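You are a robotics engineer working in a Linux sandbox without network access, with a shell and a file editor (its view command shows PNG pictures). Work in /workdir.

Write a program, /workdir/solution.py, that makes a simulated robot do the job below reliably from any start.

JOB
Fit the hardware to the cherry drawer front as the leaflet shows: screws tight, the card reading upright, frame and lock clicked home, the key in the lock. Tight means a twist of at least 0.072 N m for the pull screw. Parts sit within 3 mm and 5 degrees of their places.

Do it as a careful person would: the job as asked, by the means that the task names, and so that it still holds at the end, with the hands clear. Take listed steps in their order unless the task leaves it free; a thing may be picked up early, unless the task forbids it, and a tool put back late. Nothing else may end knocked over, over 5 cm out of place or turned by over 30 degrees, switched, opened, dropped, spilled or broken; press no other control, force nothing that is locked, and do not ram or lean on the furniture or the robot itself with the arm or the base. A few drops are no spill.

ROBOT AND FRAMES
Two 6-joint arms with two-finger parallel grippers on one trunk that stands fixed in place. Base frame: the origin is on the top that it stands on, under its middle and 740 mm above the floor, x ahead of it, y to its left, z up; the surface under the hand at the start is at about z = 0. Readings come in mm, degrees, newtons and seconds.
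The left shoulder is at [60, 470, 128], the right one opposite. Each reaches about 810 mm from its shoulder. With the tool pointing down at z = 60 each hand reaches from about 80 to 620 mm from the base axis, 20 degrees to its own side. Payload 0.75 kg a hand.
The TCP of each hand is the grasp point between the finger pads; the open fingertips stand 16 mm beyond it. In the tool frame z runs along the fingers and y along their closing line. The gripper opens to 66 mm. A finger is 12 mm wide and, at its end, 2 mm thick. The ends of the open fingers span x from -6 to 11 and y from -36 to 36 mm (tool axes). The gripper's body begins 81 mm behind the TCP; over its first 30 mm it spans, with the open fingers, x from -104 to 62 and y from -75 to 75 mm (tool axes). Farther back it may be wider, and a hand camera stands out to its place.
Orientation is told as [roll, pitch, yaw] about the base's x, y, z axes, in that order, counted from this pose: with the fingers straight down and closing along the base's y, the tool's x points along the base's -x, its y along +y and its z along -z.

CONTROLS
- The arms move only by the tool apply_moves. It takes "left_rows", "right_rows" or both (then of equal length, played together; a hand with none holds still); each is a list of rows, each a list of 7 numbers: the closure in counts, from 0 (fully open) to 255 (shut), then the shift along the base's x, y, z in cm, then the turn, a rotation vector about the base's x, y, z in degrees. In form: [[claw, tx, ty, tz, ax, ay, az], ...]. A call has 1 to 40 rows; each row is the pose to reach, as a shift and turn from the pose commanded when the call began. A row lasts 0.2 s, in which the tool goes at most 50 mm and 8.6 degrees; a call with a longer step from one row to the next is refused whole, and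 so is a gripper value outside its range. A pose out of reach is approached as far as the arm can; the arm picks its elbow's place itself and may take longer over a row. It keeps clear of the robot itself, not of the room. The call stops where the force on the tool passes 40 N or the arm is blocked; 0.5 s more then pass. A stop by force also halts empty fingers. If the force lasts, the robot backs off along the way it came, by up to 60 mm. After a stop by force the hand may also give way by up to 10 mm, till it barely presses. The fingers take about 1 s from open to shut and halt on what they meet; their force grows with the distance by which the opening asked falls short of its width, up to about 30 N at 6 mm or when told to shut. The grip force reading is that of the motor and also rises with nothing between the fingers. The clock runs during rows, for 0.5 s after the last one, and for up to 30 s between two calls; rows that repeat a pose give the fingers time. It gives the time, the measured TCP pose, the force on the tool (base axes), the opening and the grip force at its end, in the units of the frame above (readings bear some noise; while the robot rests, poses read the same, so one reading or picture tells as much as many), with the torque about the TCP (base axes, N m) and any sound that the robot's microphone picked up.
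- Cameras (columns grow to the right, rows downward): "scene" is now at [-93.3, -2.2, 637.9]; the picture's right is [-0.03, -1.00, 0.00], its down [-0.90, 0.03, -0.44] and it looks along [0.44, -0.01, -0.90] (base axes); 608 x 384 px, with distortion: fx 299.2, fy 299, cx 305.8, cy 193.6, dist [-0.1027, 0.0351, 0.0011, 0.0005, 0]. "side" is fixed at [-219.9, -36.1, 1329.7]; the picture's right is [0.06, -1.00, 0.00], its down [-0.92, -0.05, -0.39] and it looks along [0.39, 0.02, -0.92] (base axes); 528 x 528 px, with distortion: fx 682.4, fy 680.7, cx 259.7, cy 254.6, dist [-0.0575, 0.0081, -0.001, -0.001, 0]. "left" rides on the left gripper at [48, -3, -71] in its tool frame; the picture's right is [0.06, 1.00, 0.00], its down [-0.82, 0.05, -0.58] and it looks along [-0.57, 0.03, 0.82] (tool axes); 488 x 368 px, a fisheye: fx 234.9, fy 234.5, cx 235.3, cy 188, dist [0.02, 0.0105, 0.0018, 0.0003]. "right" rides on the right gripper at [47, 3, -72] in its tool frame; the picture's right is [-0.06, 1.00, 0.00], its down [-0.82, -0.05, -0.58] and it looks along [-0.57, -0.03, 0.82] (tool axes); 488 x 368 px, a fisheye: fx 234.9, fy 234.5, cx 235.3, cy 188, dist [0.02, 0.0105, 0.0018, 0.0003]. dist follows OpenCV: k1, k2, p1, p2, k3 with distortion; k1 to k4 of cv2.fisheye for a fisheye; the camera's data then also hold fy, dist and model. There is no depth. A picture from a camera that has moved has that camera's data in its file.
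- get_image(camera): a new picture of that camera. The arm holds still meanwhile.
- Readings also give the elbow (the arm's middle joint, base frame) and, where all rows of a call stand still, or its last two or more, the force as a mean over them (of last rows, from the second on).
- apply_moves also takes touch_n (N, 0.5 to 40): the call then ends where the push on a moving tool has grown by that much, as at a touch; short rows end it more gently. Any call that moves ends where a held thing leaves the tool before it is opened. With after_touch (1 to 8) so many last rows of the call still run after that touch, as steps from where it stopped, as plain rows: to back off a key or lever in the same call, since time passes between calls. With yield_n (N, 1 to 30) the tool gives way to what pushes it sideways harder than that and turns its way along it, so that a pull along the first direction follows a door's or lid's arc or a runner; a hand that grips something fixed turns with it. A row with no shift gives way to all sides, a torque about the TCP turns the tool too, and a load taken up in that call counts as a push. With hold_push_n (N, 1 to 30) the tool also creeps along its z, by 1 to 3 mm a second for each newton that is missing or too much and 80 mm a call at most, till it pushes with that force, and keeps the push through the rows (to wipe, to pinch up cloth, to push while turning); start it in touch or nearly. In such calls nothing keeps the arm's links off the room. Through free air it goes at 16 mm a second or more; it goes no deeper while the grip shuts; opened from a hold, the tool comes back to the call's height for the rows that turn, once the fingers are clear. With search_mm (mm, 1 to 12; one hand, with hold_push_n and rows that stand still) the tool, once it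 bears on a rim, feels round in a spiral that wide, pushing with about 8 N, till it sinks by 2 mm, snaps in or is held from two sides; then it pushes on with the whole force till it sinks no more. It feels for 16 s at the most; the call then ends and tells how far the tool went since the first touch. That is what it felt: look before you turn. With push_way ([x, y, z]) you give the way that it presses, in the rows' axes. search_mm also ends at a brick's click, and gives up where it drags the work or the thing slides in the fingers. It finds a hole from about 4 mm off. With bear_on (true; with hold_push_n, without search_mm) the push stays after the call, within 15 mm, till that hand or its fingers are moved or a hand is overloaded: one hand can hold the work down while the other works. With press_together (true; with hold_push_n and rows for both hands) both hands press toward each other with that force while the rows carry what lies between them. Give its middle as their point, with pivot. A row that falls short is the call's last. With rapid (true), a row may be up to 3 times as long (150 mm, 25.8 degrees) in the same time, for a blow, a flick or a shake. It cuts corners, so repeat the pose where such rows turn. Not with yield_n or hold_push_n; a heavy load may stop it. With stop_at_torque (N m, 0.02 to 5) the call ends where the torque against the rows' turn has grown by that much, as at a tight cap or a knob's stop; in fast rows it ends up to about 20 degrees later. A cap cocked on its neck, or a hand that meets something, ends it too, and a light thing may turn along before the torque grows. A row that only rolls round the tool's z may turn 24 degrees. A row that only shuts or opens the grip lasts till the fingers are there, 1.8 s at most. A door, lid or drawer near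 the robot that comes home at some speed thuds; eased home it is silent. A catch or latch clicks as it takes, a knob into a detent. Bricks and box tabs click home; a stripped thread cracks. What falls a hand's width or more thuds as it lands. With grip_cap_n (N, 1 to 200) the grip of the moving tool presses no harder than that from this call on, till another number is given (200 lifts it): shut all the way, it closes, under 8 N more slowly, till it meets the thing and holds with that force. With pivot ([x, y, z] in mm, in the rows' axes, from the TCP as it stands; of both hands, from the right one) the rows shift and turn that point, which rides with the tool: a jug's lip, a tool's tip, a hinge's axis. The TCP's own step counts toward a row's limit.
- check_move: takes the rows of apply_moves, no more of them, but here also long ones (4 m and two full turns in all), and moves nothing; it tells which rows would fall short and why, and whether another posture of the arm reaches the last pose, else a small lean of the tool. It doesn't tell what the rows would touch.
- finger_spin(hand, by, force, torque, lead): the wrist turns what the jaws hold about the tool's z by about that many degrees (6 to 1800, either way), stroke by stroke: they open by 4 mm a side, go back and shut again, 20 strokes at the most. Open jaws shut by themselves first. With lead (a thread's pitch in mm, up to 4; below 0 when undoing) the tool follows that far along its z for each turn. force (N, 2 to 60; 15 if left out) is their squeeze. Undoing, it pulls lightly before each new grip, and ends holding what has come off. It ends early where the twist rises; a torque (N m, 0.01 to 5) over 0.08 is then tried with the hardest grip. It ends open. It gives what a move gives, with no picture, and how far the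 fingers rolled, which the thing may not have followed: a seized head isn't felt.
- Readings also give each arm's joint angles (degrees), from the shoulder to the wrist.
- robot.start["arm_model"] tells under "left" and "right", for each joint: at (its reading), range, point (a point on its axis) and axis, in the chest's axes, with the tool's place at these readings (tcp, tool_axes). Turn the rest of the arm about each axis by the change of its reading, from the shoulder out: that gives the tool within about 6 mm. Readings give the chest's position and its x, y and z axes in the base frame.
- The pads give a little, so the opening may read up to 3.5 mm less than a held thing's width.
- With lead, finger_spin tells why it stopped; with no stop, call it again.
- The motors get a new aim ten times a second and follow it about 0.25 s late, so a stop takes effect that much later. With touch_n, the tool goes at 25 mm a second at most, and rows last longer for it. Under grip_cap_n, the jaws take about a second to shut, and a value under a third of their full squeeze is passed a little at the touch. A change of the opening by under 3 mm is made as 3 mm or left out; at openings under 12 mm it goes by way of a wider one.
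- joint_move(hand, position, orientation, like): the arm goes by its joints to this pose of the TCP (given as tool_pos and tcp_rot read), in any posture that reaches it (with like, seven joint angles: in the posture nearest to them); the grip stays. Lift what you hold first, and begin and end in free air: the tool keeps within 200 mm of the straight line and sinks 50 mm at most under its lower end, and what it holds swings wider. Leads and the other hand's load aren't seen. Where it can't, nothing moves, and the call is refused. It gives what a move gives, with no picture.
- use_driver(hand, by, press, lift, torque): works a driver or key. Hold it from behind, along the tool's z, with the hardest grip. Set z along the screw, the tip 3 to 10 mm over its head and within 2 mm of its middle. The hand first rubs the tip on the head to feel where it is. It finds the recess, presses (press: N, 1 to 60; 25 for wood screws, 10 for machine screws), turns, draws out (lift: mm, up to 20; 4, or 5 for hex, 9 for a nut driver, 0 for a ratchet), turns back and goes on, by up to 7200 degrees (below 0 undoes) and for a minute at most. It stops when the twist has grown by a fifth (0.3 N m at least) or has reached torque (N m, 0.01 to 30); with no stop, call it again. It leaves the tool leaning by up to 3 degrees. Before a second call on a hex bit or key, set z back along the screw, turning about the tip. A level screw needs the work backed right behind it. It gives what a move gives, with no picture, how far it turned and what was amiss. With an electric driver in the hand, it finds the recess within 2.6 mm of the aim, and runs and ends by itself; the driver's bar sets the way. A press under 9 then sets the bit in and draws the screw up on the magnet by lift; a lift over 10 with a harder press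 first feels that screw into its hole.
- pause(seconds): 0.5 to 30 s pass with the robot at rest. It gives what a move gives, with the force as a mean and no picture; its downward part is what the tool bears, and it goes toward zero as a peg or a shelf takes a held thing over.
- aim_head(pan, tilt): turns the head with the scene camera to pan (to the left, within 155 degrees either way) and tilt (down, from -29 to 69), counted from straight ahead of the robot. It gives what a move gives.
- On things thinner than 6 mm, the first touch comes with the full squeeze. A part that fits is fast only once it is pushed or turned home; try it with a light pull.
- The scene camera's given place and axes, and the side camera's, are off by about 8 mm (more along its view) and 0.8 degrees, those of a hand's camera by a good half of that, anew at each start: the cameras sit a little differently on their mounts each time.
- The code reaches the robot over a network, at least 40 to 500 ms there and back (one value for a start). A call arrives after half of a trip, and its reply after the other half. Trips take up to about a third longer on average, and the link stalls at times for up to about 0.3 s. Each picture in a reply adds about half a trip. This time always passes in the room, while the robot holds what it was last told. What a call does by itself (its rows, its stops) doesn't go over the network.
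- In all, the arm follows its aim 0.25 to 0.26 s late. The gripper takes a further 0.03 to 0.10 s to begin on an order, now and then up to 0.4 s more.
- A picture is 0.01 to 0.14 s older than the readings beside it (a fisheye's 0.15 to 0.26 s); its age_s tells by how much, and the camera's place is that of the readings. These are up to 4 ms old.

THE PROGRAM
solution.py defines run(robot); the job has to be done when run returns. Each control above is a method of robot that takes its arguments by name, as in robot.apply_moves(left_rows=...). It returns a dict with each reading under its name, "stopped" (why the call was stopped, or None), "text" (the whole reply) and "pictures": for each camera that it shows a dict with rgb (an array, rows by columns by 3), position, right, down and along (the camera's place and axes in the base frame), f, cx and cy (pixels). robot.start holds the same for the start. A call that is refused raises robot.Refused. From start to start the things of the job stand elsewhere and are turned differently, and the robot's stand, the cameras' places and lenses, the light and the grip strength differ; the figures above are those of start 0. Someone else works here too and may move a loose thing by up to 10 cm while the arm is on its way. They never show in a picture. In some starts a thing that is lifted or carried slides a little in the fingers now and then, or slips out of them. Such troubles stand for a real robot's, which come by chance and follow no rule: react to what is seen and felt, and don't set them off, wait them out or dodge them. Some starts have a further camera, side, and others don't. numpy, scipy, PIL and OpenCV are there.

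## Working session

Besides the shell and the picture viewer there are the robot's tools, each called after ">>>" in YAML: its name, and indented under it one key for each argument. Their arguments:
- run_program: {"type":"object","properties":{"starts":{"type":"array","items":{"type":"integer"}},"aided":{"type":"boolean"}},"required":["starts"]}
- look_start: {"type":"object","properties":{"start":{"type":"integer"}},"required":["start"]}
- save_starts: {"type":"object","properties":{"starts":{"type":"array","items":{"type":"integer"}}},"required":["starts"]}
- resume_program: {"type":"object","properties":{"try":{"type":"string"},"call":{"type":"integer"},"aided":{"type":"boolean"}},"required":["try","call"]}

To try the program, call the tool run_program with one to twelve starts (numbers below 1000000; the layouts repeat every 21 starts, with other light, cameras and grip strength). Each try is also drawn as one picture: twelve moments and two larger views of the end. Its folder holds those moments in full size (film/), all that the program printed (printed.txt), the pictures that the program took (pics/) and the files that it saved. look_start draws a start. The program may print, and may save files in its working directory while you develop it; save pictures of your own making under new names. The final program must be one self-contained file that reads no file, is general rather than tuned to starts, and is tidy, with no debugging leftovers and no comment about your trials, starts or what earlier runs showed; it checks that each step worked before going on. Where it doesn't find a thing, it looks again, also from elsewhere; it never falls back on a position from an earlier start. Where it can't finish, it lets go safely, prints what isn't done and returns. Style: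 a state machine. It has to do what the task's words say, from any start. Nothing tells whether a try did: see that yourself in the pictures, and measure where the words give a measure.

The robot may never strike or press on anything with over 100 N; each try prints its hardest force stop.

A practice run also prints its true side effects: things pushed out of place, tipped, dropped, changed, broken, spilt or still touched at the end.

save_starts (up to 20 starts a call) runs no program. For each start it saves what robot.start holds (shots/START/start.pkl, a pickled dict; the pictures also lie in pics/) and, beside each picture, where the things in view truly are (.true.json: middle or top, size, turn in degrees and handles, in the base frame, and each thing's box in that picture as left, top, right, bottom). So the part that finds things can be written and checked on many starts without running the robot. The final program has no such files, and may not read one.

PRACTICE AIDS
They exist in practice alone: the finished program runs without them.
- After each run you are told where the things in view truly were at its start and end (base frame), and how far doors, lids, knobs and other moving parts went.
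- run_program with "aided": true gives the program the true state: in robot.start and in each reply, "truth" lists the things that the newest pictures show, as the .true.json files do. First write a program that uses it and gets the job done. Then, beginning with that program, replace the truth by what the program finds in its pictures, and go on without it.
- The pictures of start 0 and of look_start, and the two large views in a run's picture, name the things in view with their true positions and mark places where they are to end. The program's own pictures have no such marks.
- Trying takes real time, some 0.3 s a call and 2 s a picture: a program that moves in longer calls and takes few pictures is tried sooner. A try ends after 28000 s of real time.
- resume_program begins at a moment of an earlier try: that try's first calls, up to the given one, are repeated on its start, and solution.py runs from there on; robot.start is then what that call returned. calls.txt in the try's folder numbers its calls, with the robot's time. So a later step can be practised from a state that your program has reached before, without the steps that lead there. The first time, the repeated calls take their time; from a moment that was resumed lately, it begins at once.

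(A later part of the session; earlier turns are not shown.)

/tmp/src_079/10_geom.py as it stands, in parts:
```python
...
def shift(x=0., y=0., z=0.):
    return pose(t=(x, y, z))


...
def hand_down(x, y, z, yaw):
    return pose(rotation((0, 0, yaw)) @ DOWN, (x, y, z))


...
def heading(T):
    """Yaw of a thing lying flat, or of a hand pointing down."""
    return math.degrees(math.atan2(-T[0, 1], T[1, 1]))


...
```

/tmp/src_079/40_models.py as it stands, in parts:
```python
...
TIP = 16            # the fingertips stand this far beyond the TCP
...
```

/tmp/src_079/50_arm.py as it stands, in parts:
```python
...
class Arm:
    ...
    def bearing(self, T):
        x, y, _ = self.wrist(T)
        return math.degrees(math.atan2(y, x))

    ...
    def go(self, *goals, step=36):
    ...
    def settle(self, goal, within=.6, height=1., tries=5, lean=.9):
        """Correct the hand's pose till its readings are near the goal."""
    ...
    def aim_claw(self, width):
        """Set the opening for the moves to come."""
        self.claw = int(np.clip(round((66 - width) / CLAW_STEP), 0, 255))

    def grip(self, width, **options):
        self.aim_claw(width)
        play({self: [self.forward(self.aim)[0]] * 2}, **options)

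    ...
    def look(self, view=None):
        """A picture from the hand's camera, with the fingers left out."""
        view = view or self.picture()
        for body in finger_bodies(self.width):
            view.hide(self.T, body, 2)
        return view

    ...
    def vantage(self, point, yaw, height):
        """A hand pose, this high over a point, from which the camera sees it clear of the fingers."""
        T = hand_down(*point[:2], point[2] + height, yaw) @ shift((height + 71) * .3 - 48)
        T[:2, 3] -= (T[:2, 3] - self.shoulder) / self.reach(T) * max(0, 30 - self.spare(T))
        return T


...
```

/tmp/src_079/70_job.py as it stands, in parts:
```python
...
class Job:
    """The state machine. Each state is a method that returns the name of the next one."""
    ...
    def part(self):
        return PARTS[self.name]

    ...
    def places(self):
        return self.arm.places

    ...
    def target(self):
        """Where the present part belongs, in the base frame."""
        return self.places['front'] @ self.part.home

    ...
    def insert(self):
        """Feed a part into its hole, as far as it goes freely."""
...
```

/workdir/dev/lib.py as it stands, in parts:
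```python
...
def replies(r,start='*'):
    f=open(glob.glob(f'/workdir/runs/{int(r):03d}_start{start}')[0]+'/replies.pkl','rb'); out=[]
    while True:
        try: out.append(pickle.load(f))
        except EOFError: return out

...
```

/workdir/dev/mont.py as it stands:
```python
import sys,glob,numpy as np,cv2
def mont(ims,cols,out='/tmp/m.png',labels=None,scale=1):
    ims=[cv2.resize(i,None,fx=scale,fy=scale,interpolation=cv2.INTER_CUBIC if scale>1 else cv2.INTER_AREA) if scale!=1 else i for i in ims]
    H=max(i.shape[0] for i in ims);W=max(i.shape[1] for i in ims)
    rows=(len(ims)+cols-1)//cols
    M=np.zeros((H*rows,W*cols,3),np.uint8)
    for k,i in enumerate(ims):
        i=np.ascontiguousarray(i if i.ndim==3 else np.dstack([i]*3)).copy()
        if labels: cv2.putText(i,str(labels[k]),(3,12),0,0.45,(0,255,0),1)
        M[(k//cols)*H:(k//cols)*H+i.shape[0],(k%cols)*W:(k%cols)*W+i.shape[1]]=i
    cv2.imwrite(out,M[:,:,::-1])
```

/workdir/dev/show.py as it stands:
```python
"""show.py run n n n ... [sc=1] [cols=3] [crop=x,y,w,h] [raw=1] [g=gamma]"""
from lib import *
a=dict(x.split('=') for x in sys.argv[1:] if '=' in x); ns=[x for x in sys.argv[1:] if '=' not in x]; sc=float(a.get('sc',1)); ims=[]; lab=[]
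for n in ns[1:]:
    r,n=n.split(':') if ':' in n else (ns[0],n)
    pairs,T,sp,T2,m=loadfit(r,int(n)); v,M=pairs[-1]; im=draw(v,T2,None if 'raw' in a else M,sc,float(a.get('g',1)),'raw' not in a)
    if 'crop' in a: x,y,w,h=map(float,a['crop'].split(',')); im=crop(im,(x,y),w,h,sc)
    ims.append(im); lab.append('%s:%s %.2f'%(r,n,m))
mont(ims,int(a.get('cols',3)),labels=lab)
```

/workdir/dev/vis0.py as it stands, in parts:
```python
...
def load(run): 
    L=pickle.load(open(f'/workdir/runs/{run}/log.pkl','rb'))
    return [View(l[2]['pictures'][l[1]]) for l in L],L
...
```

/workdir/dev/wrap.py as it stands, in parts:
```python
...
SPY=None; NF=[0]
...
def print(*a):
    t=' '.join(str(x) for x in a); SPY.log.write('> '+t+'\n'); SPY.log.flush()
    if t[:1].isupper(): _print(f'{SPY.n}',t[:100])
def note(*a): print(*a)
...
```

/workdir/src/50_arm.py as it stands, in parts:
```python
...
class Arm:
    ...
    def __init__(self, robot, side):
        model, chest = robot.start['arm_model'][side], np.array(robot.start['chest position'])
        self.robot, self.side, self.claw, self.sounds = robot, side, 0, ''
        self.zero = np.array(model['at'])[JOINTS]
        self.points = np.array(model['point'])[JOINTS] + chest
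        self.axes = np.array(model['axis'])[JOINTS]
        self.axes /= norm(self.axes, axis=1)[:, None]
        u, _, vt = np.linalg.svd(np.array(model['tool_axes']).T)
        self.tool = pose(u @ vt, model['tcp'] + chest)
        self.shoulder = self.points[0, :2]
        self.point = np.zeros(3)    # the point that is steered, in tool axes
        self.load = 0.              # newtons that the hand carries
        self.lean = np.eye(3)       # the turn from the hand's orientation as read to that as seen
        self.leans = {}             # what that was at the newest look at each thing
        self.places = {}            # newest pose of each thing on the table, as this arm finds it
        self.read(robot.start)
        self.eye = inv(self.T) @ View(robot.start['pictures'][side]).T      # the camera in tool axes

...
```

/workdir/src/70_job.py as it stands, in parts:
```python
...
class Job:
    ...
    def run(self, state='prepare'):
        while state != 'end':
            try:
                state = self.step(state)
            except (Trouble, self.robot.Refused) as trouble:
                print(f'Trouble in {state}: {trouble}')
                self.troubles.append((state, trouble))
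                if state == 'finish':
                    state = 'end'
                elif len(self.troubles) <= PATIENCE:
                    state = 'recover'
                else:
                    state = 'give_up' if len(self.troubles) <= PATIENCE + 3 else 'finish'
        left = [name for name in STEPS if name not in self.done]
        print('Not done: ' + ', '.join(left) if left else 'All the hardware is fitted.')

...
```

```bash
cd /workdir && ls runs | sed 's/_start.*//' | uniq -c | tr '\n' ' '; echo; df -h . | tail -1; for f in runs/*/printed.txt; do if grep -qi "slip\|left the\|leaves\|no longer\|lost" $f; then echo "$f: $(cut -c1-110 $f | sed 's/Trouble in //' | tr '\n' '|' | cut -c1-420)"; fi; done
```

```text
      1 002       1 003       1 004       1 005       2 006       2 007       1 008       1 009       1 010       1 011       1 012       1 013       1 014       1 015       3 016       1 017       1 018       1 019       1 020       1 021       1 022       1 023       1 024       1 025       1 026       1 027       1 028       1 029       1 030       1 031       1 032       1 033       1 034       1 035       1 036       1 037       1 038       1 039       1 040       1 041       1 042       1 043       1 044       1 045       1 046       1 047       4 048       1 049       1 050       1 051       1 052       6 053       6 054      12 055       1 056       1 057       1 058       1 059       6 060      12 061       1 062      12 063       1 064       1 065       1 066      12 067       1 068       1 069       1 070      12 071       2 072       2 073      12 074       1 075       1 076      12 077      12 078       2 079 
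/dev/vda        252G   14G   68G  17% /
runs/048_start0/printed.txt: EXC Trouble('the left arm was stopped: stopped in row 17 (left hand): the held thing left the tool; the comman|
runs/048_start3/printed.txt: EXC Trouble('the right arm was stopped: stopped in row 12 (right hand): the held thing left the tool; the comm|
runs/054_start9/printed.txt: TROUBLE carry frame the left arm was stopped: stopped in row 6 (left hand): the held thing left the tool; the |Truth [413. 265.  92.] [('card frame', [434.0, 303.0, 23.0], -74.0, 17)]|
runs/055_start17/printed.txt: TROUBLE carry frame the left arm was stopped: stopped in row 8 (left hand): the held thing left the tool; the |Truth [372. 188.  96.] [('card frame', [405.0, 218.0, 23.0], -88.0, 3)]|
runs/056_start17/printed.txt: 396 carry: the left arm was stopped: stopped in row 8 (left hand): the held thing left the to|454 press: the frame was not heard to snap home|467 press: the frame was not heard to snap home|482 press: the frame was not heard to snap home|495 press: the frame was not heard to snap home|508 press: the frame was not heard to snap home|524 press: the frame was not heard to snap home|540 press: the frame was not heard to 
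runs/057_start17/printed.txt: 394 check: the card lies beside its place|416 take: the fingers missed the card|438 take: the right arm was stopped: stopped in row 5 (right hand): the held thing left the t|460 take: the right arm was stopped: stopped in row 5 (right hand): the held thing left the t|483 take: the fingers missed the card|513 lay: the right arm was stopped: stopped in row 5 (right hand): the held thing left the to|537 carry: the left 
runs/060_start21/printed.txt: 44 carry: sim drop 0.20|70 carry: the left arm was stopped: stopped in row 18 (left hand): the held thing left the t|427 take: the card is out of reach|488 take: the card is out of reach|549 take: the card is out of reach|610 take: the card is out of reach|671 take: the card is out of reach|732 take: the card is out of reach|793 take: the card is out of reach|854 take: the card is out of reach|856 Not done: card, fra
runs/060_start22/printed.txt: 47 carry: sim drop 0.57|383 carry: sim drop 0.24|394 take: the right arm was stopped: stopped in row 4 (right hand): the force on the tool pas|419 carry: the right arm was stopped: stopped in row 6 (right hand): the held thing left the |426 take: the card is not where it lay|456 carry: the right arm was stopped: stopped in row 8 (right hand): the held thing left the |462 take: the card is not where it lay|470 take: t
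runs/060_start23/printed.txt: 50 carry: sim drop 0.33|70 carry: the left arm was stopped: stopped in row 18 (left hand): the held thing left the t|404 carry: sim drop 0.84|502 carry: sim drop 0.51|574 carry: sim drop 0.41|589 take: the fingers missed the ring|605 take: the fingers missed the ring|626 take: the fingers missed the ring|642 take: the fingers missed the ring|661 take: the fingers missed the ring|678 take: the fingers missed the ring|
runs/060_start24/printed.txt: 46 carry: sim drop 0.44|313 drive: the screw did not run in|380 carry: sim drop 0.43|400 take: the card has slipped out of the fingers|507 carry: sim drop 0.21|531 carry: the left arm was stopped: stopped in row 17 (left hand): the held thing left the t|599 carry: sim drop 0.59|641 check: the ring lies beside its place|657 take: the fingers missed the ring|674 take: the fingers missed the ring|696 take: the fingers m
runs/061_start29/printed.txt: 517 take: the left arm was stopped: stopped in row 7 (left hand): the held thing left the too|543 take: the fingers missed the lock|610 check: the lock is not at its place|620 take: the lock is not where it lay|626 take: the lock is not where it lay|650 take: the fingers missed the lock|656 take: the lock is not where it lay|664 take: the lock is not where it lay|667 Not done: lock, key|
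runs/061_start32/printed.txt: 351 take: the left arm was stopped: stopped in row 5 (left hand): the held thing left the too|564 check: the key is not at its place|578 take: the key is not where it lay|582 take: row 4 steps farther than a row can; nothing moved|586 take: row 5 steps farther than a row can; nothing moved|590 take: row 3 steps farther than a row can; nothing moved|594 take: row 4 steps farther than a row can; nothing moved|598 take:
runs/063_start50/printed.txt: 39 take: the left arm was stopped: stopped in row 7 (left hand): the held thing left the too|595 check: the lock lies beside its place|604 take: the left arm was stopped: out of reach|619 take: the left arm was stopped: out of reach|629 take: the lock is not where it lay|641 take: row 6 steps farther than a row can; nothing moved|644 take: row 5 steps farther than a row can; nothing moved|649 take: the left arm was s
runs/067_start39/printed.txt: 406 carry: the left arm was stopped: stopped in row 5 (left hand): the held thing left the to|580 All the hardware is fitted.|
runs/067_start43/printed.txt: 80 carry: the left arm was stopped: stopped in row 10 (left hand): the held thing left the t|94 seek: the pull is nowhere to be seen|107 seek: the pull is nowhere to be seen|120 seek: the pull is nowhere to be seen|133 seek: the pull is nowhere to be seen|146 seek: the pull is nowhere to be seen|159 seek: the pull is nowhere to be seen|172 seek: the pull is nowhere to be seen|174 Not done: pull, near screw, far screw
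runs/067_start51/printed.txt: 379 lift: the left arm was stopped: stopped in row 5 (left hand): the held thing left the too|400 carry: the left arm was stopped: stopped in row 9 (left hand): the held thing left the to|625 All the hardware is fitted.|
runs/067_start54/printed.txt: 425 carry: the left arm was stopped: stopped in row 14 (left hand): the held thing left the t|610 All the hardware is fitted.|
runs/071_start66/printed.txt: 74 take: the fingers missed the pull|90 take: the fingers missed the pull|104 take: the fingers missed the pull|120 take: the fingers missed the pull|136 lift: the pull has slipped out of the fingers|298 insert: the pull does not go into its hole|423 insert: the pull does not go into its hole|486 check: the pull lies beside its place|489 Not done: pull, near screw, far screw, tightening, card, frame, ring, lock, key|
runs/071_start70/printed.txt: 44 lift: the left arm was stopped: stopped in row 5 (left hand): the held thing left the too|120 take: the fingers missed the pull|133 take: the fingers missed the pull|152 take: the fingers missed the pull|165 take: the fingers missed the pull|187 take: the fingers missed the pull|203 take: the fingers missed the pull|219 take: the fingers missed the pull|234 take: the fingers missed the pull|237 Not done: pull, nea
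runs/074_start79/printed.txt: 41 carry: the left arm was stopped: stopped in row 11 (left hand): the held thing left the t|350 lift: the right arm was stopped: stopped in row 4 (right hand): the held thing left the t|354 take: the card lies too close to the screwdrivers|614 All the hardware is fitted.|
runs/077_start93/printed.txt: check: the far screw lies beside its place|carry: the left arm was stopped: stopped in row 13 (left hand): the held thing left the tool|All the hardware is fitted.|
runs/078_start102/printed.txt: 434 carry: the left arm was stopped: stopped in row 13 (left hand): the held thing left the t|642 All the hardware is fitted.|
runs/078_start99/printed.txt: 49 carry: the left arm was stopped: stopped in row 10 (left hand): the held thing left the t|336 aim_bit: the left camera does not show the bit|557 lift: the left arm was stopped: stopped in row 5 (left hand): the held thing left the too|743 insert: the lock does not go into its hole|916 check: the lock is not at its place|930 seek: the lock is nowhere to be seen|933 check: the lock is not at its place|937 take: the 
```

```bash
cd /workdir && grep -n "=== .* lock" runs/078_start99/log.txt | head -12; python3 dev/lg.py 78 start=99 part=lock all=1 w=200 2>/dev/null | sed -n 1,60p | grep -v "^[0-9]* [0-9.]* \(mv\|get_image\)" | cut -c1-220 | head -40; cat dev/lib.py | head -60
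```

```text
1639:=== take lock after call 537 t=846.4
1675:=== lift lock after call 553 t=867.6
1686:=== recover lock after call 557 t=874.5
1689:=== seek lock after call 559 t=878.3
1694:=== take lock after call 561 t=879.7
1720:=== lift lock after call 574 t=893.2
1734:=== carry lock after call 579 t=899.9
1754:=== insert lock after call 583 t=907.0
2421:=== recover lock after call 743 t=1091.8
2423:=== carry lock after call 744 t=1094.0
2443:=== insert lock after call 748 t=1097.4
3112:=== let_go lock after call 912 t=1286.7
##### /078_start99
=== take lock @537 t=846.4
538 846.4 check_move [] l None None FNone wNone gNone ['every row is in reach']
> grasp gap 526.4 spin -36.5 [ 0. 0. 12.] [0. 0. 0.]
 691:.99 692:1.00541 851.5 check_move [] l None None FNone wNone gNone ['every row is in reach']
> grasp gap 529.6 spin -36.1 [ 0. 0. 12.] [0. 0. 0.]
 693:.99 694:.99 695:1.00544 855.5 mv [] l [224.2 325.9 47.2] [3.5 1.1 -81.5] F[-3.6 0.4 2.8] w42.0 g0.0
 696:.97 697:.97 698:.96546 857.3 mv [] l [221.6 323.6 37.3] [3.5 1.0 -81.8] F[0.6 -2.8 1.5] w42.0 g0.1
 699:.97 700:.97 701:.96> grasp [-0.1 1. -0.0]
> width 22.3
=== lift lock @553 t=867.6
 702:.92 703:.44 704:.41> held [-0.0 0.1 0.7] [ 0.0 -0.2 1.5 ] 0.9
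> truth [224. 324. 92.] [('drawer lock' [220.0 336.0 22.0] -84.0 51) ('screw block' [255.0 -271.0 15.0] -101.0 0) ('tool block' [419.0 -383.0 35.0] -107.0 0)]
> Trouble in lift: the left arm was stopped: stopped in row 5 (left hand): the held thing left the tool
=== recover lock @557 t=874.5
=== seek lock @559 t=878.3
 705:.00> hunt [226.2 337.6 15.9] -79.9 [-0.0 0.0] 0.7
=== take lock @561 t=879.7
562 879.7 check_move [] l None None FNone wNone gNone ['every row is in reach']
> grasp gap 541.1 spin -38.5 [ 0. 0. 12.] [0. 0. 0.]
 706:.65 707:.65565 882.6 check_move [] l None None FNone wNone gNone ['every row is in reach']
> grasp gap 538.7 spin -39.4 [ 0. 0. 12.] [0. 0. 0.]
 708:.61 709:.63568 886.4 mv [] l [225.1 336.8 52.3] [3.4 0.5 -77.0] F[-2.8 4.3 2.2] w33.8 g0.1
 710:.41 711:.67570 888.2 mv [] l [224.5 338.3 38.8] [3.2 0.5 -79.9] F[-3.9 5.0 -2.2] w33.8 g0.1
 712:.65 713:.70> grasp [0.1 1.1 2.8]
> width 22.5
=== lift lock @574 t=893.2
 714:.59 715:.56 716:.30> held [0.0 1.2 0.8] [ 0.0 -0.0 2.3] 0.5
 717:.59 718:.56 719:.42> held [0.0 1.2 0.8] [ 0.0 -0.0 2.1] 0.5
=== carry lock @579 t=899.9
 720:.54 721:.53 722:.24> held [0.0 1.2 0.8] [ 0.0 -0.0 1.5] 0.5
 723:.95> off [ 1.7 0.0 68.4 0.5 0.2 -1.0]
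 724:.59 725:.56 726:.35> held [0.0 1.1 0.9] [ 0.0 -0.0 2.6] 0.5
 727:.93 728:.93> off [-1.3 1.2 32.4 0.1 0.3 1.3]
=== insert lock @583 t=907.0
import sys,pickle,time,glob,os; sys.path.insert(0,'/workdir/dev')
from mont import mont
exec(''.join(open(f).read() for f in sorted(glob.glob('/workdir/src/*.py'))))
np.set_printoptions(precision=2,suppress=True,linewidth=170)
def note(*a): pass
def nudged(T,x): return T@pose(rotation(x[3:6]),x[:3])
def rundir(r): r=(str(r)+'.*').split('.'); return sorted(glob.glob(f'/workdir/runs/{int(r[0]):03d}_start{r[1]}'))[0]
def loadfit(r,n):
    who,ps,T,spread,T2,m=pickle.load(open(f'{rundir(r)}/fit{n:03d}.pkl','rb')); pairs=[]
    for d,M in ps:
        v=View.__new__(View); v.__dict__.update(d)
        if isinstance(v.image,int): v.image=cv2.imread(f'{rundir(r)}/view{v.image}.png'); v.hidden=cv2.imdecode(v.hidden,0)
        v.image=with_yellowness(v.image.astype(np.float32))
        if M.shape[1]==10: M=np.c_[M[:,:6],M[:,9],M[:,6:9],0*M[:,0]]
        pairs.append((v,M.astype(float)))
    return pairs,T,spread,T2,m
def draw(v,T,M,sc=1.5,gamma=1,mask=True):
    im=(255*(v.image[...,:3]/255)**gamma).astype(np.uint8)
    im=cv2.resize(im,None,fx=sc,fy=sc,interpolation=cv2.INTER_CUBIC)
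    if mask:
        c,_=cv2.findContours(cv2.resize(v.hidden,None,fx=sc,fy=sc,interpolation=0),cv2.RETR_LIST,cv2.CHAIN_APPROX_NONE); cv2.drawContours(im,c,-1,(0,200,255),1)
    if M is not None:
        P,uv,n,ok=find_edges(v,T,M,1.5)
        if len(P):
            p=v.pixels(T,P); ok=ok&(abs(((p-uv)*n).sum(1))<.9)
            for q,o in zip((p+.5)*sc-.5,ok): cv2.circle(im,(int(round(q[0])),int(round(q[1]))),1,(0,255,0) if o else (255,0,255),-1)
    return im
def crop(im,c,w,h,sc):
    x,y=int(c[0]*sc),int(c[1]*sc); w=int(w*sc);h=int(h*sc)
    return np.pad(im,((h,h),(w,w),(0,0)))[y+h//2:y+h//2+h,x+w//2:x+w//2+w]
from scipy.optimize import least_squares
def dims(views,make,p0,sd=1.5,spread=(3,3,3,1,1,1),verbose=True,reaches=(4,3,2,1.5,1.5)):
    """views: [(view,T)], make(p,i)->edge model; joint fit of named dims and poses"""
    names=list(p0); p=np.array([p0[k] for k in names],float); n=len(p); x=np.r_[p,np.zeros(6*len(views))]
    D=lambda x:dict(zip(names,x[:n]))
    for reach in reaches:
        obs=[]
        for i,(v,T) in enumerate(views):
            M=make(D(x),i); Ti=nudged(T,x[n+6*i:n+6*i+6]); P,uv,nr,ok=find_edges(v,Ti,M,reach)
            idx=np.array([np.argmin(norm(M[:,:3]-q,axis=1)) for q in P[ok]],int); obs.append((idx,uv[ok],nr[ok]))
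        def res(x):
            r=[((v.pixels(nudged(T,x[n+6*i:n+6*i+6]),make(D(x),i)[idx,:3])-uv)*nr).sum(1) for i,((v,T),(idx,uv,nr)) in enumerate(zip(views,obs))]
            return np.r_[np.concatenate(r),.3*(x[:n]-p)/sd,.3*x[n:]/np.tile(spread,len(views))]
        s=least_squares(res,x,loss='cauchy',f_scale=.4); x=s.x
    e=np.sqrt(np.diag(inv(s.jac.T@s.jac)))*.3
    if verbose: print({k:'%.2f±%.2f'%(a,b) for k,a,b in zip(names,x,e)},'med',np.median(abs(s.fun)).round(2))
    return D(x),[nudged(T,x[n+6*i:n+6*i+6]) for i,(v,T) in enumerate(views)]

def replies(r,start='*'):
    f=open(glob.glob(f'/workdir/runs/{int(r):03d}_start{start}')[0]+'/replies.pkl','rb'); out=[]
    while True:
        try: out.append(pickle.load(f))
        except EOFError: return out

def fitlist(r):
    """[(fit number, caller, call number, state, part)]"""
    import re
    out=[]; n=0; st=pt=''
    for l in open(rundir(r)+'/log.txt'):
        m=re.match(r'(\d+) ',l)
```

```bash
cd /workdir && python3 dev/show.py 78.99 692 698 705 707 711 715 raw=1 && cp /tmp/m.png /tmp/m1.png
```

```text
(no output)
```

View /tmp/m1.png

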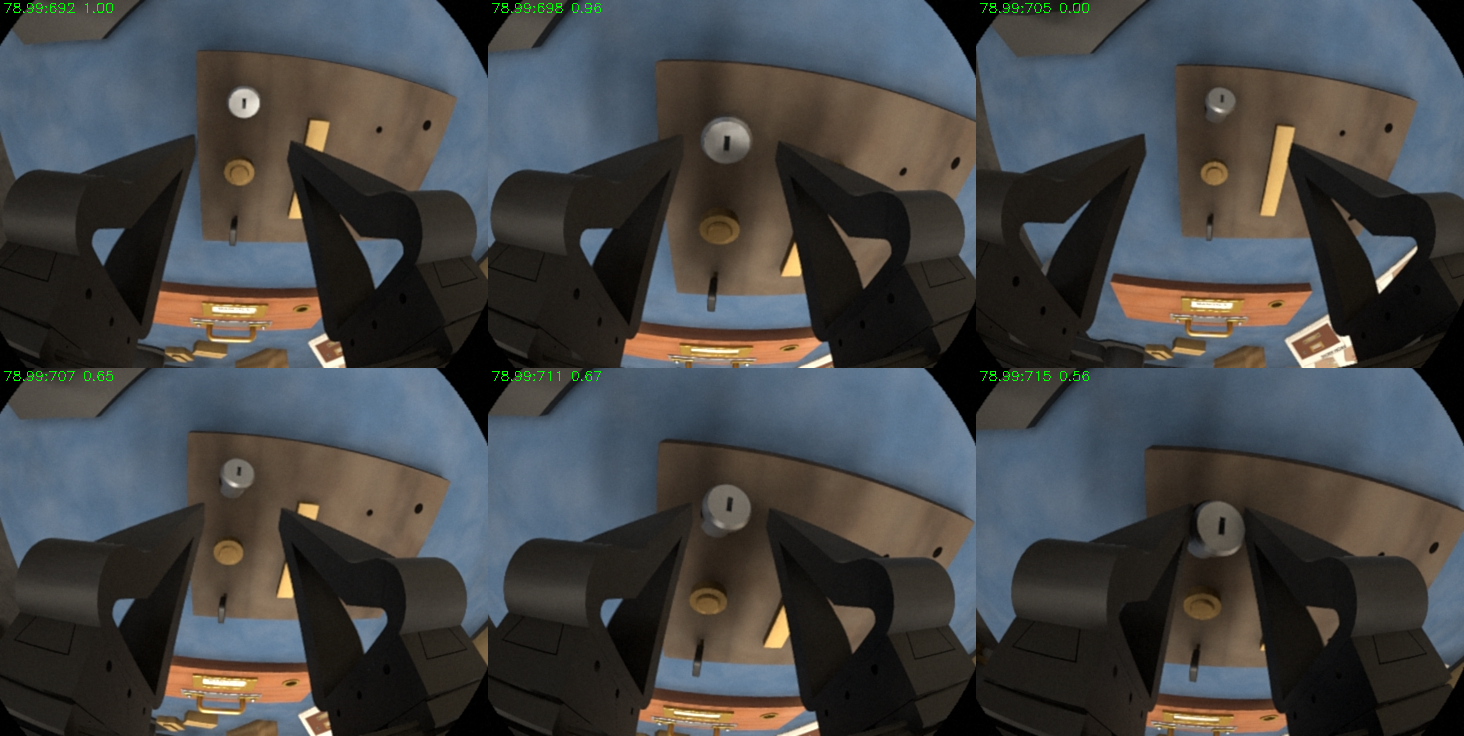

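```bash
cd /workdir && python3 - <<'EOF'
import sys; sys.path.insert(0,'dev')
from lib import *
R=replies(78,99)
for n,k,kw,o in R:
    if n in(556,561,566,930,940):
        for t in o.get('truth') or []:
            if t['name']=='drawer lock': print(n,t)
s=pickle.load(open(sorted(glob.glob('shots/*/start.pkl'))[0],'rb'))
print(s['arm_model']['left']['range'],s['arm_model']['left']['at'])
EOF
tail -1 runs/079_start97/log.txt runs/079_start104/log.txt 2>/dev/null || (tail -n1 runs/079_start97/log.txt; tail -n1 runs/079_start104/log.txt); for s in 97 98 100 101 102 103 105 106 107 108; do echo $s $(grep "=== carry lock" runs/078_start$s/log.txt | head -1); done; cat build.py
```

```text
556 {'name': 'drawer lock', 'centre': [220.0, 331.0, 32.0], 'size': [24.0, 24.0, 24.0], 'yaw': -83.0, 'tilt': 2, 'foot_top_z': [20.0, 45.0]}
561 {'name': 'drawer lock', 'centre': [220.0, 336.0, 22.0], 'size': [24.0, 24.0, 24.0], 'yaw': -84.0, 'tilt': 51, 'foot_top_z': [4.0, 40.0]}
566 {'name': 'drawer lock', 'centre': [220.0, 336.0, 22.0], 'size': [24.0, 24.0, 24.0], 'yaw': -84.0, 'tilt': 51, 'foot_top_z': [4.0, 40.0]}
930 {'name': 'drawer lock', 'centre': [392.0, 22.0, 31.0], 'size': [24.0, 24.0, 24.0], 'yaw': 113.0, 'tilt': 103, 'foot_top_z': [14.0, 47.0]}
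940 {'name': 'drawer lock', 'centre': [392.0, 22.0, 31.0], 'size': [24.0, 24.0, 24.0], 'yaw': 113.0, 'tilt': 103, 'foot_top_z': [14.0, 47.0]}
[[-175.0, 175.0], [-104.0, 70.0], [0.0, 0.0], [2.0, 178.0], [-175.0, 175.0], [-105.0, 126.0], [-175.0, 175.0]] [30.87, 5.94, 0.0, 85.08, 0.02, 89.57, 30.77]
real 879 s
real 1013 s
97 === carry lock after call 534 t=953.5
98 === carry lock after call 429 t=771.3
100 === carry lock after call 485 t=773.5
101 === carry lock after call 443 t=764.9
102 === carry lock after call 551 t=921.0
103 === carry lock after call 491 t=933.6
105 === carry lock after call 405 t=680.3
106 === carry lock after call 468 t=800.7
107 === carry lock after call 490 t=859.3
108 === carry lock after call 472 t=835.0
"""build.py [final] | [stop=a,b] [resume=runs/x/state_NNNN.pkl] [first=state] [extra=file] [patch=code]"""
import sys,glob,re
a=dict((x.split('=',1)+[''])[:2] for x in sys.argv[1:])
s=''.join(open(f).read() for f in sorted(glob.glob('/workdir/src/*.py')))
if 'final' in a: s=re.sub(r'^ +note\(.*\n','',s,flags=re.M)
else:
    if 'extra' in a: s+='\n'+open(a['extra']).read()
    s+='\nSTOP=%r; FIRST=%r; PATCH=%r; RESUME=%r\n'%(a.get('stop','').split(','),a.get('first'),a.get('patch',''),open(a['resume'],'rb').read() if 'resume' in a else None)+open('/workdir/dev/wrap.py').read()
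open('/workdir/solution.py','w').write(s); compile(s,'solution.py','exec')
```

```bash
cd /workdir && grep -n "fit.* \(seek\|hunt\|find_part\|inspect\)\|^===\|truth" runs/078_start99/log.txt | awk -F: '$1>3100' | cut -c1-150 | head -60; grep -n "hunt" runs/061_start29/log.txt runs/063_start50/log.txt | head -5 | cut -c1-160;  grep -h "truth" runs/061_start29/log.txt runs/063_start50/log.txt | cut -c1-160 | head
```

```text
3112:=== let_go lock after call 912 t=1286.7
3116:=== check lock after call 915 t=1291.9
3125:> truth [385.  18.  68.] [('drawer lock', [392.0, 22.0, 31.0], 113.0, 103), ('screw block', [255.0, -271.0, 15.0], -101.0, 0), ('tool block', [41
3127:=== recover lock after call 916 t=1291.9
3130:=== seek lock after call 918 t=1295.3
3133:   fit1373 hunt match 0.15 d [-1.78  3.65 -0.08] [-0.   -0.    0.14] at [325.26 -91.6   17.92] yaw 57.87 tilt [-0.01 -0.  ]
3137:   fit1374 hunt match 0.24 d [ 1.16  1.19 -0.97] [-0. -0. -0.] at [354.69 -75.42  17.03] yaw 92.73 tilt [-0. -0.]
3141:   fit1375 hunt match 0.20 d [-0.47 -0.7  -0.24] [ 0.01 -0.01 -0.  ] at [444.05 -62.11  17.76] yaw -27.27 tilt [-0.01 -0.  ]
3145:   fit1376 hunt match 0.00 d [0. 0. 0.] [0. 0. 0.] at [214.52 -48.5   18.  ] yaw -7.27 tilt [0. 0.]
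3149:   fit1377 hunt match 0.15 d [ 0.91 -0.83 -2.15] [ 0.01  0.   -0.46] at [327.62  58.49  15.85] yaw -22.72 tilt [-0.   -0.01]
3153:   fit1378 hunt match 0.00 d [0. 0. 0.] [ 0.  0. -0.] at [ 349.48 -145.66   18.  ] yaw -77.27 tilt [0. 0.]
3155:> truth [325.  -7. 130.] [('drawer lock', [392.0, 22.0, 31.0], 113.0, 103), ('screw block', [255.0, -271.0, 15.0], -101.0, 0), ('tool block', [41
3157:=== recover lock after call 930 t=1315.3
3159:=== stand_off lock after call 931 t=1318.0
3161:=== check lock after call 932 t=1320.9
3170:> truth [387.  20.  61.] [('drawer lock', [392.0, 22.0, 31.0], 113.0, 103), ('screw block', [255.0, -271.0, 15.0], -101.0, 0), ('tool block', [41
3172:=== recover lock after call 933 t=1320.9
3175:=== take lock after call 935 t=1324.2
3181:> truth [388.  16. 106.] [('drawer lock', [392.0, 22.0, 31.0], 113.0, 103), ('screw block', [255.0, -271.0, 15.0], -101.0, 0), ('tool block', [41
3183:=== recover lock after call 937 t=1325.6
3186:=== seek lock after call 939 t=1328.8
3189:   fit1386 hunt match 0.11 d [-0.01  0.73 -1.61] [ 0.   -0.    0.45] at [331.2  -93.26  16.39] yaw 58.18 tilt [ 0. -0.]
3193:   fit1387 hunt match 0.09 d [-0.87  1.49 -0.46] [-0.   -0.    0.01] at [327.56 -91.98  17.54] yaw 57.74 tilt [-0. -0.]
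3197:   fit1388 hunt match 0.17 d [-0.65 -0.21 -0.26] [-0.   -0.01  0.  ] at [444.12 -61.59  17.74] yaw -27.27 tilt [-0.    0.01]
3201:   fit1389 hunt match 0.00 d [0. 0. 0.] [ 0.  0. -0.] at [217.54 -48.36  18.  ] yaw -2.27 tilt [0. 0.]
3205:   fit1390 hunt match 0.17 d [ 0.92 -0.36 -0.93] [ 0.   -0.01 -1.6 ] at [337.53  59.67  17.07] yaw -18.87 tilt [-0.01  0.  ]
3209:   fit1391 hunt match 0.00 d [0. 0. 0.] [ 0.  0. -0.] at [ 302.48 -196.26   18.  ] yaw 102.73 tilt [0. 0.]
3211:> truth [326.  -6. 132.] [('drawer lock', [392.0, 22.0, 31.0], 113.0, 103), ('screw block', [255.0, -271.0, 15.0], -101.0, 0), ('tool block', [41
3213:=== recover lock after call 951 t=1348.8
3215:=== stand_off lock after call 952 t=1351.5
3217:=== check lock after call 953 t=1354.3
3226:> truth [387.  19.  62.] [('drawer lock', [392.0, 22.0, 31.0], 113.0, 103), ('screw block', [255.0, -271.0, 15.0], -101.0, 0), ('tool block', [41
3228:=== give_up lock after call 954 t=1354.3
3231:=== finish lock after call 956 t=1358.0
runs/061_start29/log.txt:1513:   fit561 hunt match 0.00 d [0. 0. 0.] [0. 0. 0.] at [134.93 226.46  18.  ] yaw -85.66 tilt [0. 0.]
runs/061_start29/log.txt:1514:> hunt [176.   300.94   7.57] -67.40671237887662 [13.7   8.16] 1.0
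runs/061_start29/log.txt:1558:   fit570 hunt match 0.00 d [ 0. -0.  0.] [ 0.  0. -0.] at [133.14 235.14  18.  ] yaw -90.41 tilt [0. 0.]
runs/061_start29/log.txt:1559:> hunt [168.11 308.8    5.89] -81.67076669675465 [-10.75   5.78] 0.9666666666666667
runs/061_start29/log.txt:1752:   fit640 hunt match 0.00 d [0. 0. 0.] [ 0.  0. -0.] at [354.2  -67.61  18.  ] yaw 11.51 tilt [0. 0.]
> truth [168. 301.  49.] [('drawer lock', [170.0, 311.0, 18.0], -68.0, 17), ('screw block', [160.0, -301.0, 15.0], -94.0, 0), ('tool block', [453.0, -319.0, 35.
> truth [181. 301.  35.] [('drawer lock', [166.0, 317.0, 16.0], -57.0, 2), ('screw block', [160.0, -301.0, 15.0], -94.0, 0), ('tool block', [453.0, -319.0, 35.0
> truth [366.  21.  69.] [('drawer lock', [377.0, 29.0, 28.0], -12.0, 54), ('screw block', [160.0, -301.0, 15.0], -94.0, 0), ('tool block', [453.0, -319.0, 35.0
> truth [517.  37.  95.] [('drawer lock', [377.0, 29.0, 28.0], -12.0, 54), ('screw block', [160.0, -301.0, 15.0], -94.0, 0), ('tool block', [453.0, -319.0, 35.0
> truth [546.  22. 120.] [('drawer lock', [377.0, 29.0, 28.0], -12.0, 54), ('screw block', [160.0, -301.0, 15.0], -94.0, 0), ('tool block', [453.0, -319.0, 35.0
> truth [584.  33.  45.] [('drawer lock', [377.0, 29.0, 28.0], -12.0, 54), ('screw block', [160.0, -301.0, 15.0], -94.0, 0), ('tool block', [453.0, -319.0, 35.0
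> truth [613.  62. 128.] [('drawer lock', [377.0, 29.0, 28.0], -12.0, 54), ('screw block', [160.0, -301.0, 15.0], -94.0, 0), ('tool block', [453.0, -319.0, 35.0
> truth [513.  16.  96.] [('drawer lock', [377.0, 29.0, 28.0], -12.0, 54), ('screw block', [160.0, -301.0, 15.0], -94.0, 0), ('tool block', [453.0, -319.0, 35.0
> truth [241. 290.  48.] [('pull backplate', [243.0, 281.0, 26.0], -61.0, 0)]
> truth [389.  17.  72.] [('drawer lock', [387.0, 23.0, 16.0], 1.0, 0), ('screw block', [160.0, -301.0, 15.0], -92.0, 0), ('tool block', [453.0, -319.0, 35.0], 
```

```bash
cd /workdir && cat > /tmp/drops.py <<'EOF'
import random
STEPS=['lock']
def _drop(self):
    arm=self.arm; rnd=random.Random(int(abs(arm.T[0,3])*100)); data=[]
    home=self.target()[:3,3]; rest=(self.places['board']@self.part.rest)[:3,3]
    for k in range(9):
        f=rnd.uniform(.0,1.); p=rest+(home-rest)*f+np.array([rnd.uniform(-40,40),rnd.uniform(-20,20),0])
        goal=hand_down(p[0],p[1],rnd.uniform(70,110),heading(arm.T))
        arm.go(goal)
        arm.grip(45)
        arm.claw=0; self.held=None
        views=[]; tr=None
        for yaw,h in((0,130),(rnd.choice((-90,90)),130),(rnd.uniform(-60,60),60)):
            c=tr['centre'] if tr and h<100 else p
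            arm.go(arm.vantage((c[0],c[1],0),arm.bearing(goal)+180*0+yaw,h+20*(h<100)))
            v=arm.look()
            t=[t for t in SPY.last if t['name']=='drawer lock']
            if t: tr=t[0]
            views.append(dict(v.__dict__,image=v.image[...,:3].astype(np.uint8)))
        data.append((views,tr,p,dict(self.places))); pickle.dump(data,open('drops.pkl','wb'))
        note('drop',k,f,tr)
        if tr is None: break
        c=tr['centre']
        arm.aim_claw(56); yaw=arm.bearing(goal)+rnd.uniform(-60,60)
        arm.go(hand_down(c[0],c[1],90,yaw)); v=arm.look()
        G=hand_down(c[0],c[1],c[2]+TIP-3,yaw)
        arm.settle(shift(z=30)@G,2,2); 
        try: arm.go(G,step=12)
        except Trouble: pass
        arm.grip(0,grip_cap_n=200); note('w',arm.width)
        try: arm.go(shift(z=70)@arm.T)
        except Trouble: pass
    return 'end'
Job.carry=_drop
EOF
python3 build.py extra=/tmp/drops.py
```

```text
(no output)
```

>>> run_program:
  starts: [98,100,103,106]
  aided: true

```text
start 98: the program ran to its end; ended at 373 s after 170 calls; force stops 1, the hardest at 48 N; side effects: none; picture: runs/080_start98/film.png
truly, at the start (base frame, mm): cherry drawer front middle [282.0, -64.0, 10.0], turned -76.0 degrees; pull backplate middle [320.0, 289.0, 26.0], turned -73.0 degrees; drawer pull middle [431.0, 324.0, 31.0], turned -73.0 degrees; label card middle [196.0, -357.0, 31.0], turned -91.0 degrees; lock ring middle [264.0, 271.0, 26.0], turned -73.0 degrees; drawer key middle [283.0, 214.0, 25.0], turned -73.0 degrees; pull screw middle [299.0, -308.0, 32.0], turned -75.0 degrees; pull screw middle [337.0, -298.0, 32.0], turned -75.0 degrees; card frame middle [378.0, 307.0, 16.0], turned -73.0 degrees; drawer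 lock middle [246.0, 328.0, 16.0], turned -73.0 degrees; electric cross screwdriver middle [484.0, -274.0, 159.0], turned -56.0 degrees; way bar (green end pushed in: it drives in; red: o middle [480.0, -276.0, 108.0], slid to 5.0 (shut -5.0, open 5.0); hardware board middle [345.0, 297.0, 14.0], turned -73.0 degrees; screw block middle [318.0, -303.0, 15.0], turned -75.0 degrees; drawer front leaflet middle [676.0, 28.0, 133.0], turned -91.0 degrees; tool block middle [508.0, -308.0, 35.0], turned -56.0 degrees
truly, at the end (base frame, mm): cherry drawer front middle [276.0, -24.0, 10.0], turned 9.0 degrees; pull backplate middle [320.0, 289.0, 26.0], turned -72.0 degrees; drawer pull middle [431.0, 324.0, 31.0], turned -73.0 degrees; label card middle [196.0, -357.0, 31.0], turned -91.0 degrees; lock ring middle [264.0, 271.0, 26.0], turned -73.0 degrees; drawer key middle [283.0, 214.0, 25.0], turned -72.0 degrees; pull screw middle [299.0, -308.0, 32.0], turned -75.0 degrees; card frame middle [378.0, 307.0, 16.0], turned -73.0 degrees; drawer lock middle [309.0, 239.0, 28.0], turned 57.0 degrees; hardware board middle [345.0, 297.0, 14.0], turned -73.0 degrees; card rest middle [196.0, -357.0, 15.0], turned -91.0 degrees; screw block middle [318.0, -303.0, 15.0], turned -75.0 degrees; electric cross screwdriver middle [484.0, -274.0, 159.0], turned -56.0 degrees; way bar (green end pushed in: it drives in; red: o middle [480.0, -276.0, 108.0], slid to 5.0 (shut -5.0, open 5.0); cross screwdriver middle [532.0, -342.0, 101.0], turned -56.0 degrees; tool block middle [508.0, -308.0, 35.0], turned -56.0 degrees
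truly, parts that move: way bar (green end pushed in: it drives in; red: o slides from -5 (shut) to 5 (open) mm: 5 at the start, 5 to 5 on the way, 5 at the end; electric cross screwdriver shaft turns from 0 (shut) to 360 (open) degrees: -0 at the start, -0 to -0 on the way, -0 at the end
170 Not done: lock

start 100: the program ran to its end; ended at 344 s after 172 calls; force stops 0; side effects: hw lock is still touched; picture: runs/080_start100/film.png
truly, at the start (base frame, mm): cherry drawer front middle [245.0, -76.0, 10.0], turned -92.0 degrees; pull backplate middle [297.0, 247.0, 26.0], turned -90.0 degrees; drawer pull middle [413.0, 247.0, 31.0], turned -90.0 degrees; label card middle [278.0, -397.0, 31.0], turned -105.0 degrees; lock ring middle [238.0, 247.0, 26.0], turned -90.0 degrees; drawer key middle [239.0, 187.0, 25.0], turned -90.0 degrees; pull screw middle [190.0, -298.0, 32.0], turned -101.0 degrees; pull screw middle [229.0, -305.0, 32.0], turned -101.0 degrees; card frame middle [358.0, 247.0, 16.0], turned -90.0 degrees; drawer lock middle [238.0, 307.0, 16.0], turned -90.0 degrees; hardware board middle [323.0, 247.0, 14.0], turned -90.0 degrees; electric cross screwdriver middle [382.0, -324.0, 159.0], turned -96.0 degrees; way bar (green end pushed in: it drives in; red: o middle [378.0, -323.0, 108.0], slid to 5.0 (shut -5.0, open 5.0); screw block middle [209.0, -301.0, 15.0], turned -101.0 degrees; cross screwdriver middle [374.0, -407.0, 101.0], turned -96.0 degrees; tool block middle [379.0, -366.0, 35.0], turned -96.0 degrees
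truly, at the end (base frame, mm): cherry drawer front middle [268.0, -25.0, 10.0], turned 16.0 degrees; pull backplate middle [301.0, 247.0, 26.0], turned -88.0 degrees; drawer pull middle [413.0, 247.0, 31.0], turned -90.0 degrees; label card middle [278.0, -397.0, 31.0], turned -105.0 degrees; lock ring middle [240.0, 245.0, 26.0], turned -90.0 degrees; drawer key middle [237.0, 186.0, 25.0], turned -90.0 degrees; pull screw middle [190.0, -298.0, 32.0], turned -101.0 degrees; pull screw middle [229.0, -305.0, 32.0], turned -101.0 degrees; card frame middle [358.0, 247.0, 16.0], turned -90.0 degrees; drawer lock middle [259.0, 216.0, 92.0], turned -100.0 degrees; hardware board middle [324.0, 246.0, 14.0], turned -90.0 degrees; cross screwdriver middle [374.0, -407.0, 101.0], turned -96.0 degrees; electric cross screwdriver middle [382.0, -324.0, 159.0], turned -96.0 degrees; way bar (green end pushed in: it drives in; red: o middle [378.0, -323.0, 108.0], slid to 5.0 (shut -5.0, open 5.0); card rest middle [278.0, -397.0, 15.0], turned -105.0 degrees; tool block middle [379.0, -366.0, 35.0], turned -96.0 degrees
truly, parts that move: way bar (green end pushed in: it drives in; red: o slides from -5 (shut) to 5 (open) mm: 5 at the start, 5 to 5 on the way, 5 at the end
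172 Not done: lock

start 103: the program ran to its end; ended at 399 s after 179 calls; force stops 0; side effects: hw lock is still touched; picture: runs/080_start103/film.png
truly, at the start (base frame, mm): cherry drawer front middle [272.0, -46.0, 10.0], turned -90.0 degrees; pull backplate middle [272.0, 262.0, 26.0], turned -71.0 degrees; drawer pull middle [382.0, 300.0, 31.0], turned -71.0 degrees; label card middle [248.0, -431.0, 31.0], turned -87.0 degrees; lock ring middle [217.0, 243.0, 26.0], turned -71.0 degrees; drawer key middle [237.0, 187.0, 25.0], turned -71.0 degrees; pull screw middle [203.0, -311.0, 32.0], turned -93.0 degrees; pull screw middle [243.0, -314.0, 32.0], turned -93.0 degrees; card frame middle [330.0, 282.0, 16.0], turned -71.0 degrees; drawer lock middle [197.0, 300.0, 16.0], turned -71.0 degrees; electric cross screwdriver middle [485.0, -255.0, 159.0], turned -72.0 degrees; way bar (green end pushed in: it drives in; red: o middle [480.0, -256.0, 108.0], slid to 5.0 (shut -5.0, open 5.0); hardware board middle [297.0, 271.0, 14.0], turned -71.0 degrees; cross screwdriver middle [512.0, -334.0, 101.0], turned -72.0 degrees; tool block middle [499.0, -295.0, 35.0], turned -72.0 degrees; screw block middle [223.0, -312.0, 15.0], turned -93.0 degrees
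truly, at the end (base frame, mm): cherry drawer front middle [264.0, -18.0, 10.0], turned 0.0 degrees; pull backplate middle [269.0, 264.0, 26.0], turned -68.0 degrees; drawer pull middle [382.0, 300.0, 31.0], turned -71.0 degrees; label card middle [248.0, -431.0, 31.0], turned -87.0 degrees; lock ring middle [216.0, 241.0, 26.0], turned -57.0 degrees; drawer key middle [235.0, 186.0, 25.0], turned -71.0 degrees; pull screw middle [203.0, -311.0, 32.0], turned -93.0 degrees; pull screw middle [243.0, -314.0, 32.0], turned -93.0 degrees; card frame middle [330.0, 282.0, 16.0], turned -71.0 degrees; drawer lock middle [318.0, 82.0, 79.0], turned -78.0 degrees; hardware board middle [297.0, 271.0, 14.0], turned -71.0 degrees; card rest middle [248.0, -431.0, 15.0], turned -87.0 degrees; screw block middle [223.0, -312.0, 15.0], turned -93.0 degrees; cross screwdriver middle [512.0, -334.0, 101.0], turned -72.0 degrees; electric cross screwdriver middle [485.0, -255.0, 159.0], turned -72.0 degrees; way bar (green end pushed in: it drives in; red: o middle [480.0, -256.0, 108.0], slid to 5.0 (shut -5.0, open 5.0)
truly, parts that move: way bar (green end pushed in: it drives in; red: o slides from -5 (shut) to 5 (open) mm: 5 at the start, 5 to 5 on the way, 5 at the end; electric cross screwdriver shaft turns from 0 (shut) to 360 (open) degrees: -0 at the start, -0 to -0 on the way, -0 at the end
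179 Not done: lock

start 106: the program ran to its end; ended at 361 s after 174 calls; force stops 0; side effects: hw lock is still touched; picture: runs/080_start106/film.png
truly, at the start (base frame, mm): cherry drawer front middle [230.0, -6.0, 10.0], turned -100.0 degrees; pull backplate middle [402.0, 297.0, 26.0], turned -87.0 degrees; drawer pull middle [518.0, 303.0, 31.0], turned -87.0 degrees; label card middle [285.0, -395.0, 31.0], turned -99.0 degrees; lock ring middle [343.0, 295.0, 26.0], turned -87.0 degrees; drawer key middle [347.0, 235.0, 25.0], turned -87.0 degrees; pull screw middle [193.0, -251.0, 32.0], turned -101.0 degrees; pull screw middle [232.0, -259.0, 32.0], turned -101.0 degrees; card frame middle [463.0, 300.0, 16.0], turned -87.0 degrees; drawer lock middle [341.0, 355.0, 16.0], turned -87.0 degrees; electric cross screwdriver middle [377.0, -309.0, 159.0], turned -89.0 degrees; way bar (green end pushed in: it drives in; red: o middle [372.0, -309.0, 108.0], slid to 5.0 (shut -5.0, open 5.0); electric cross screwdriver shaft middle [378.0, -309.0, 55.0], turned to -0.0 degrees (shut 0.0, open 360.0); screw block middle [213.0, -255.0, 15.0], turned -101.0 degrees; hardware board middle [428.0, 298.0, 14.0], turned -87.0 degrees; drawer front leaflet middle [681.0, 56.0, 133.0], turned -88.0 degrees
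truly, at the end (base frame, mm): cherry drawer front middle [256.0, -9.0, 10.0], turned -8.0 degrees; pull backplate middle [402.0, 297.0, 26.0], turned -87.0 degrees; drawer pull middle [518.0, 303.0, 31.0], turned -87.0 degrees; label card middle [285.0, -395.0, 31.0], turned -99.0 degrees; lock ring middle [343.0, 295.0, 26.0], turned -87.0 degrees; drawer key middle [347.0, 235.0, 25.0], turned -87.0 degrees; pull screw middle [193.0, -251.0, 32.0], turned -101.0 degrees; pull screw middle [232.0, -259.0, 32.0], turned -101.0 degrees; card frame middle [463.0, 300.0, 16.0], turned -87.0 degrees; drawer lock middle [301.0, 91.0, 78.0], turned 8.0 degrees; cross screwdriver middle [380.0, -392.0, 101.0], turned -89.0 degrees; electric cross screwdriver middle [377.0, -309.0, 159.0], turned -89.0 degrees; hardware board middle [428.0, 298.0, 14.0], turned -87.0 degrees; way bar (green end pushed in: it drives in; red: o middle [372.0, -309.0, 108.0], slid to 5.0 (shut -5.0, open 5.0); card rest middle [285.0, -395.0, 15.0], turned -99.0 degrees; tool block middle [379.0, -351.0, 35.0], turned -89.0 degrees
truly, parts that move: way bar (green end pushed in: it drives in; red: o slides from -5 (shut) to 5 (open) mm: 5 at the start, 5 to 5 on the way, 5 at the end; electric cross screwdriver shaft turns from 0 (shut) to 360 (open) degrees: -0 at the start, -0 to -0 on the way, -0 at the end
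174 Not done: lock
```

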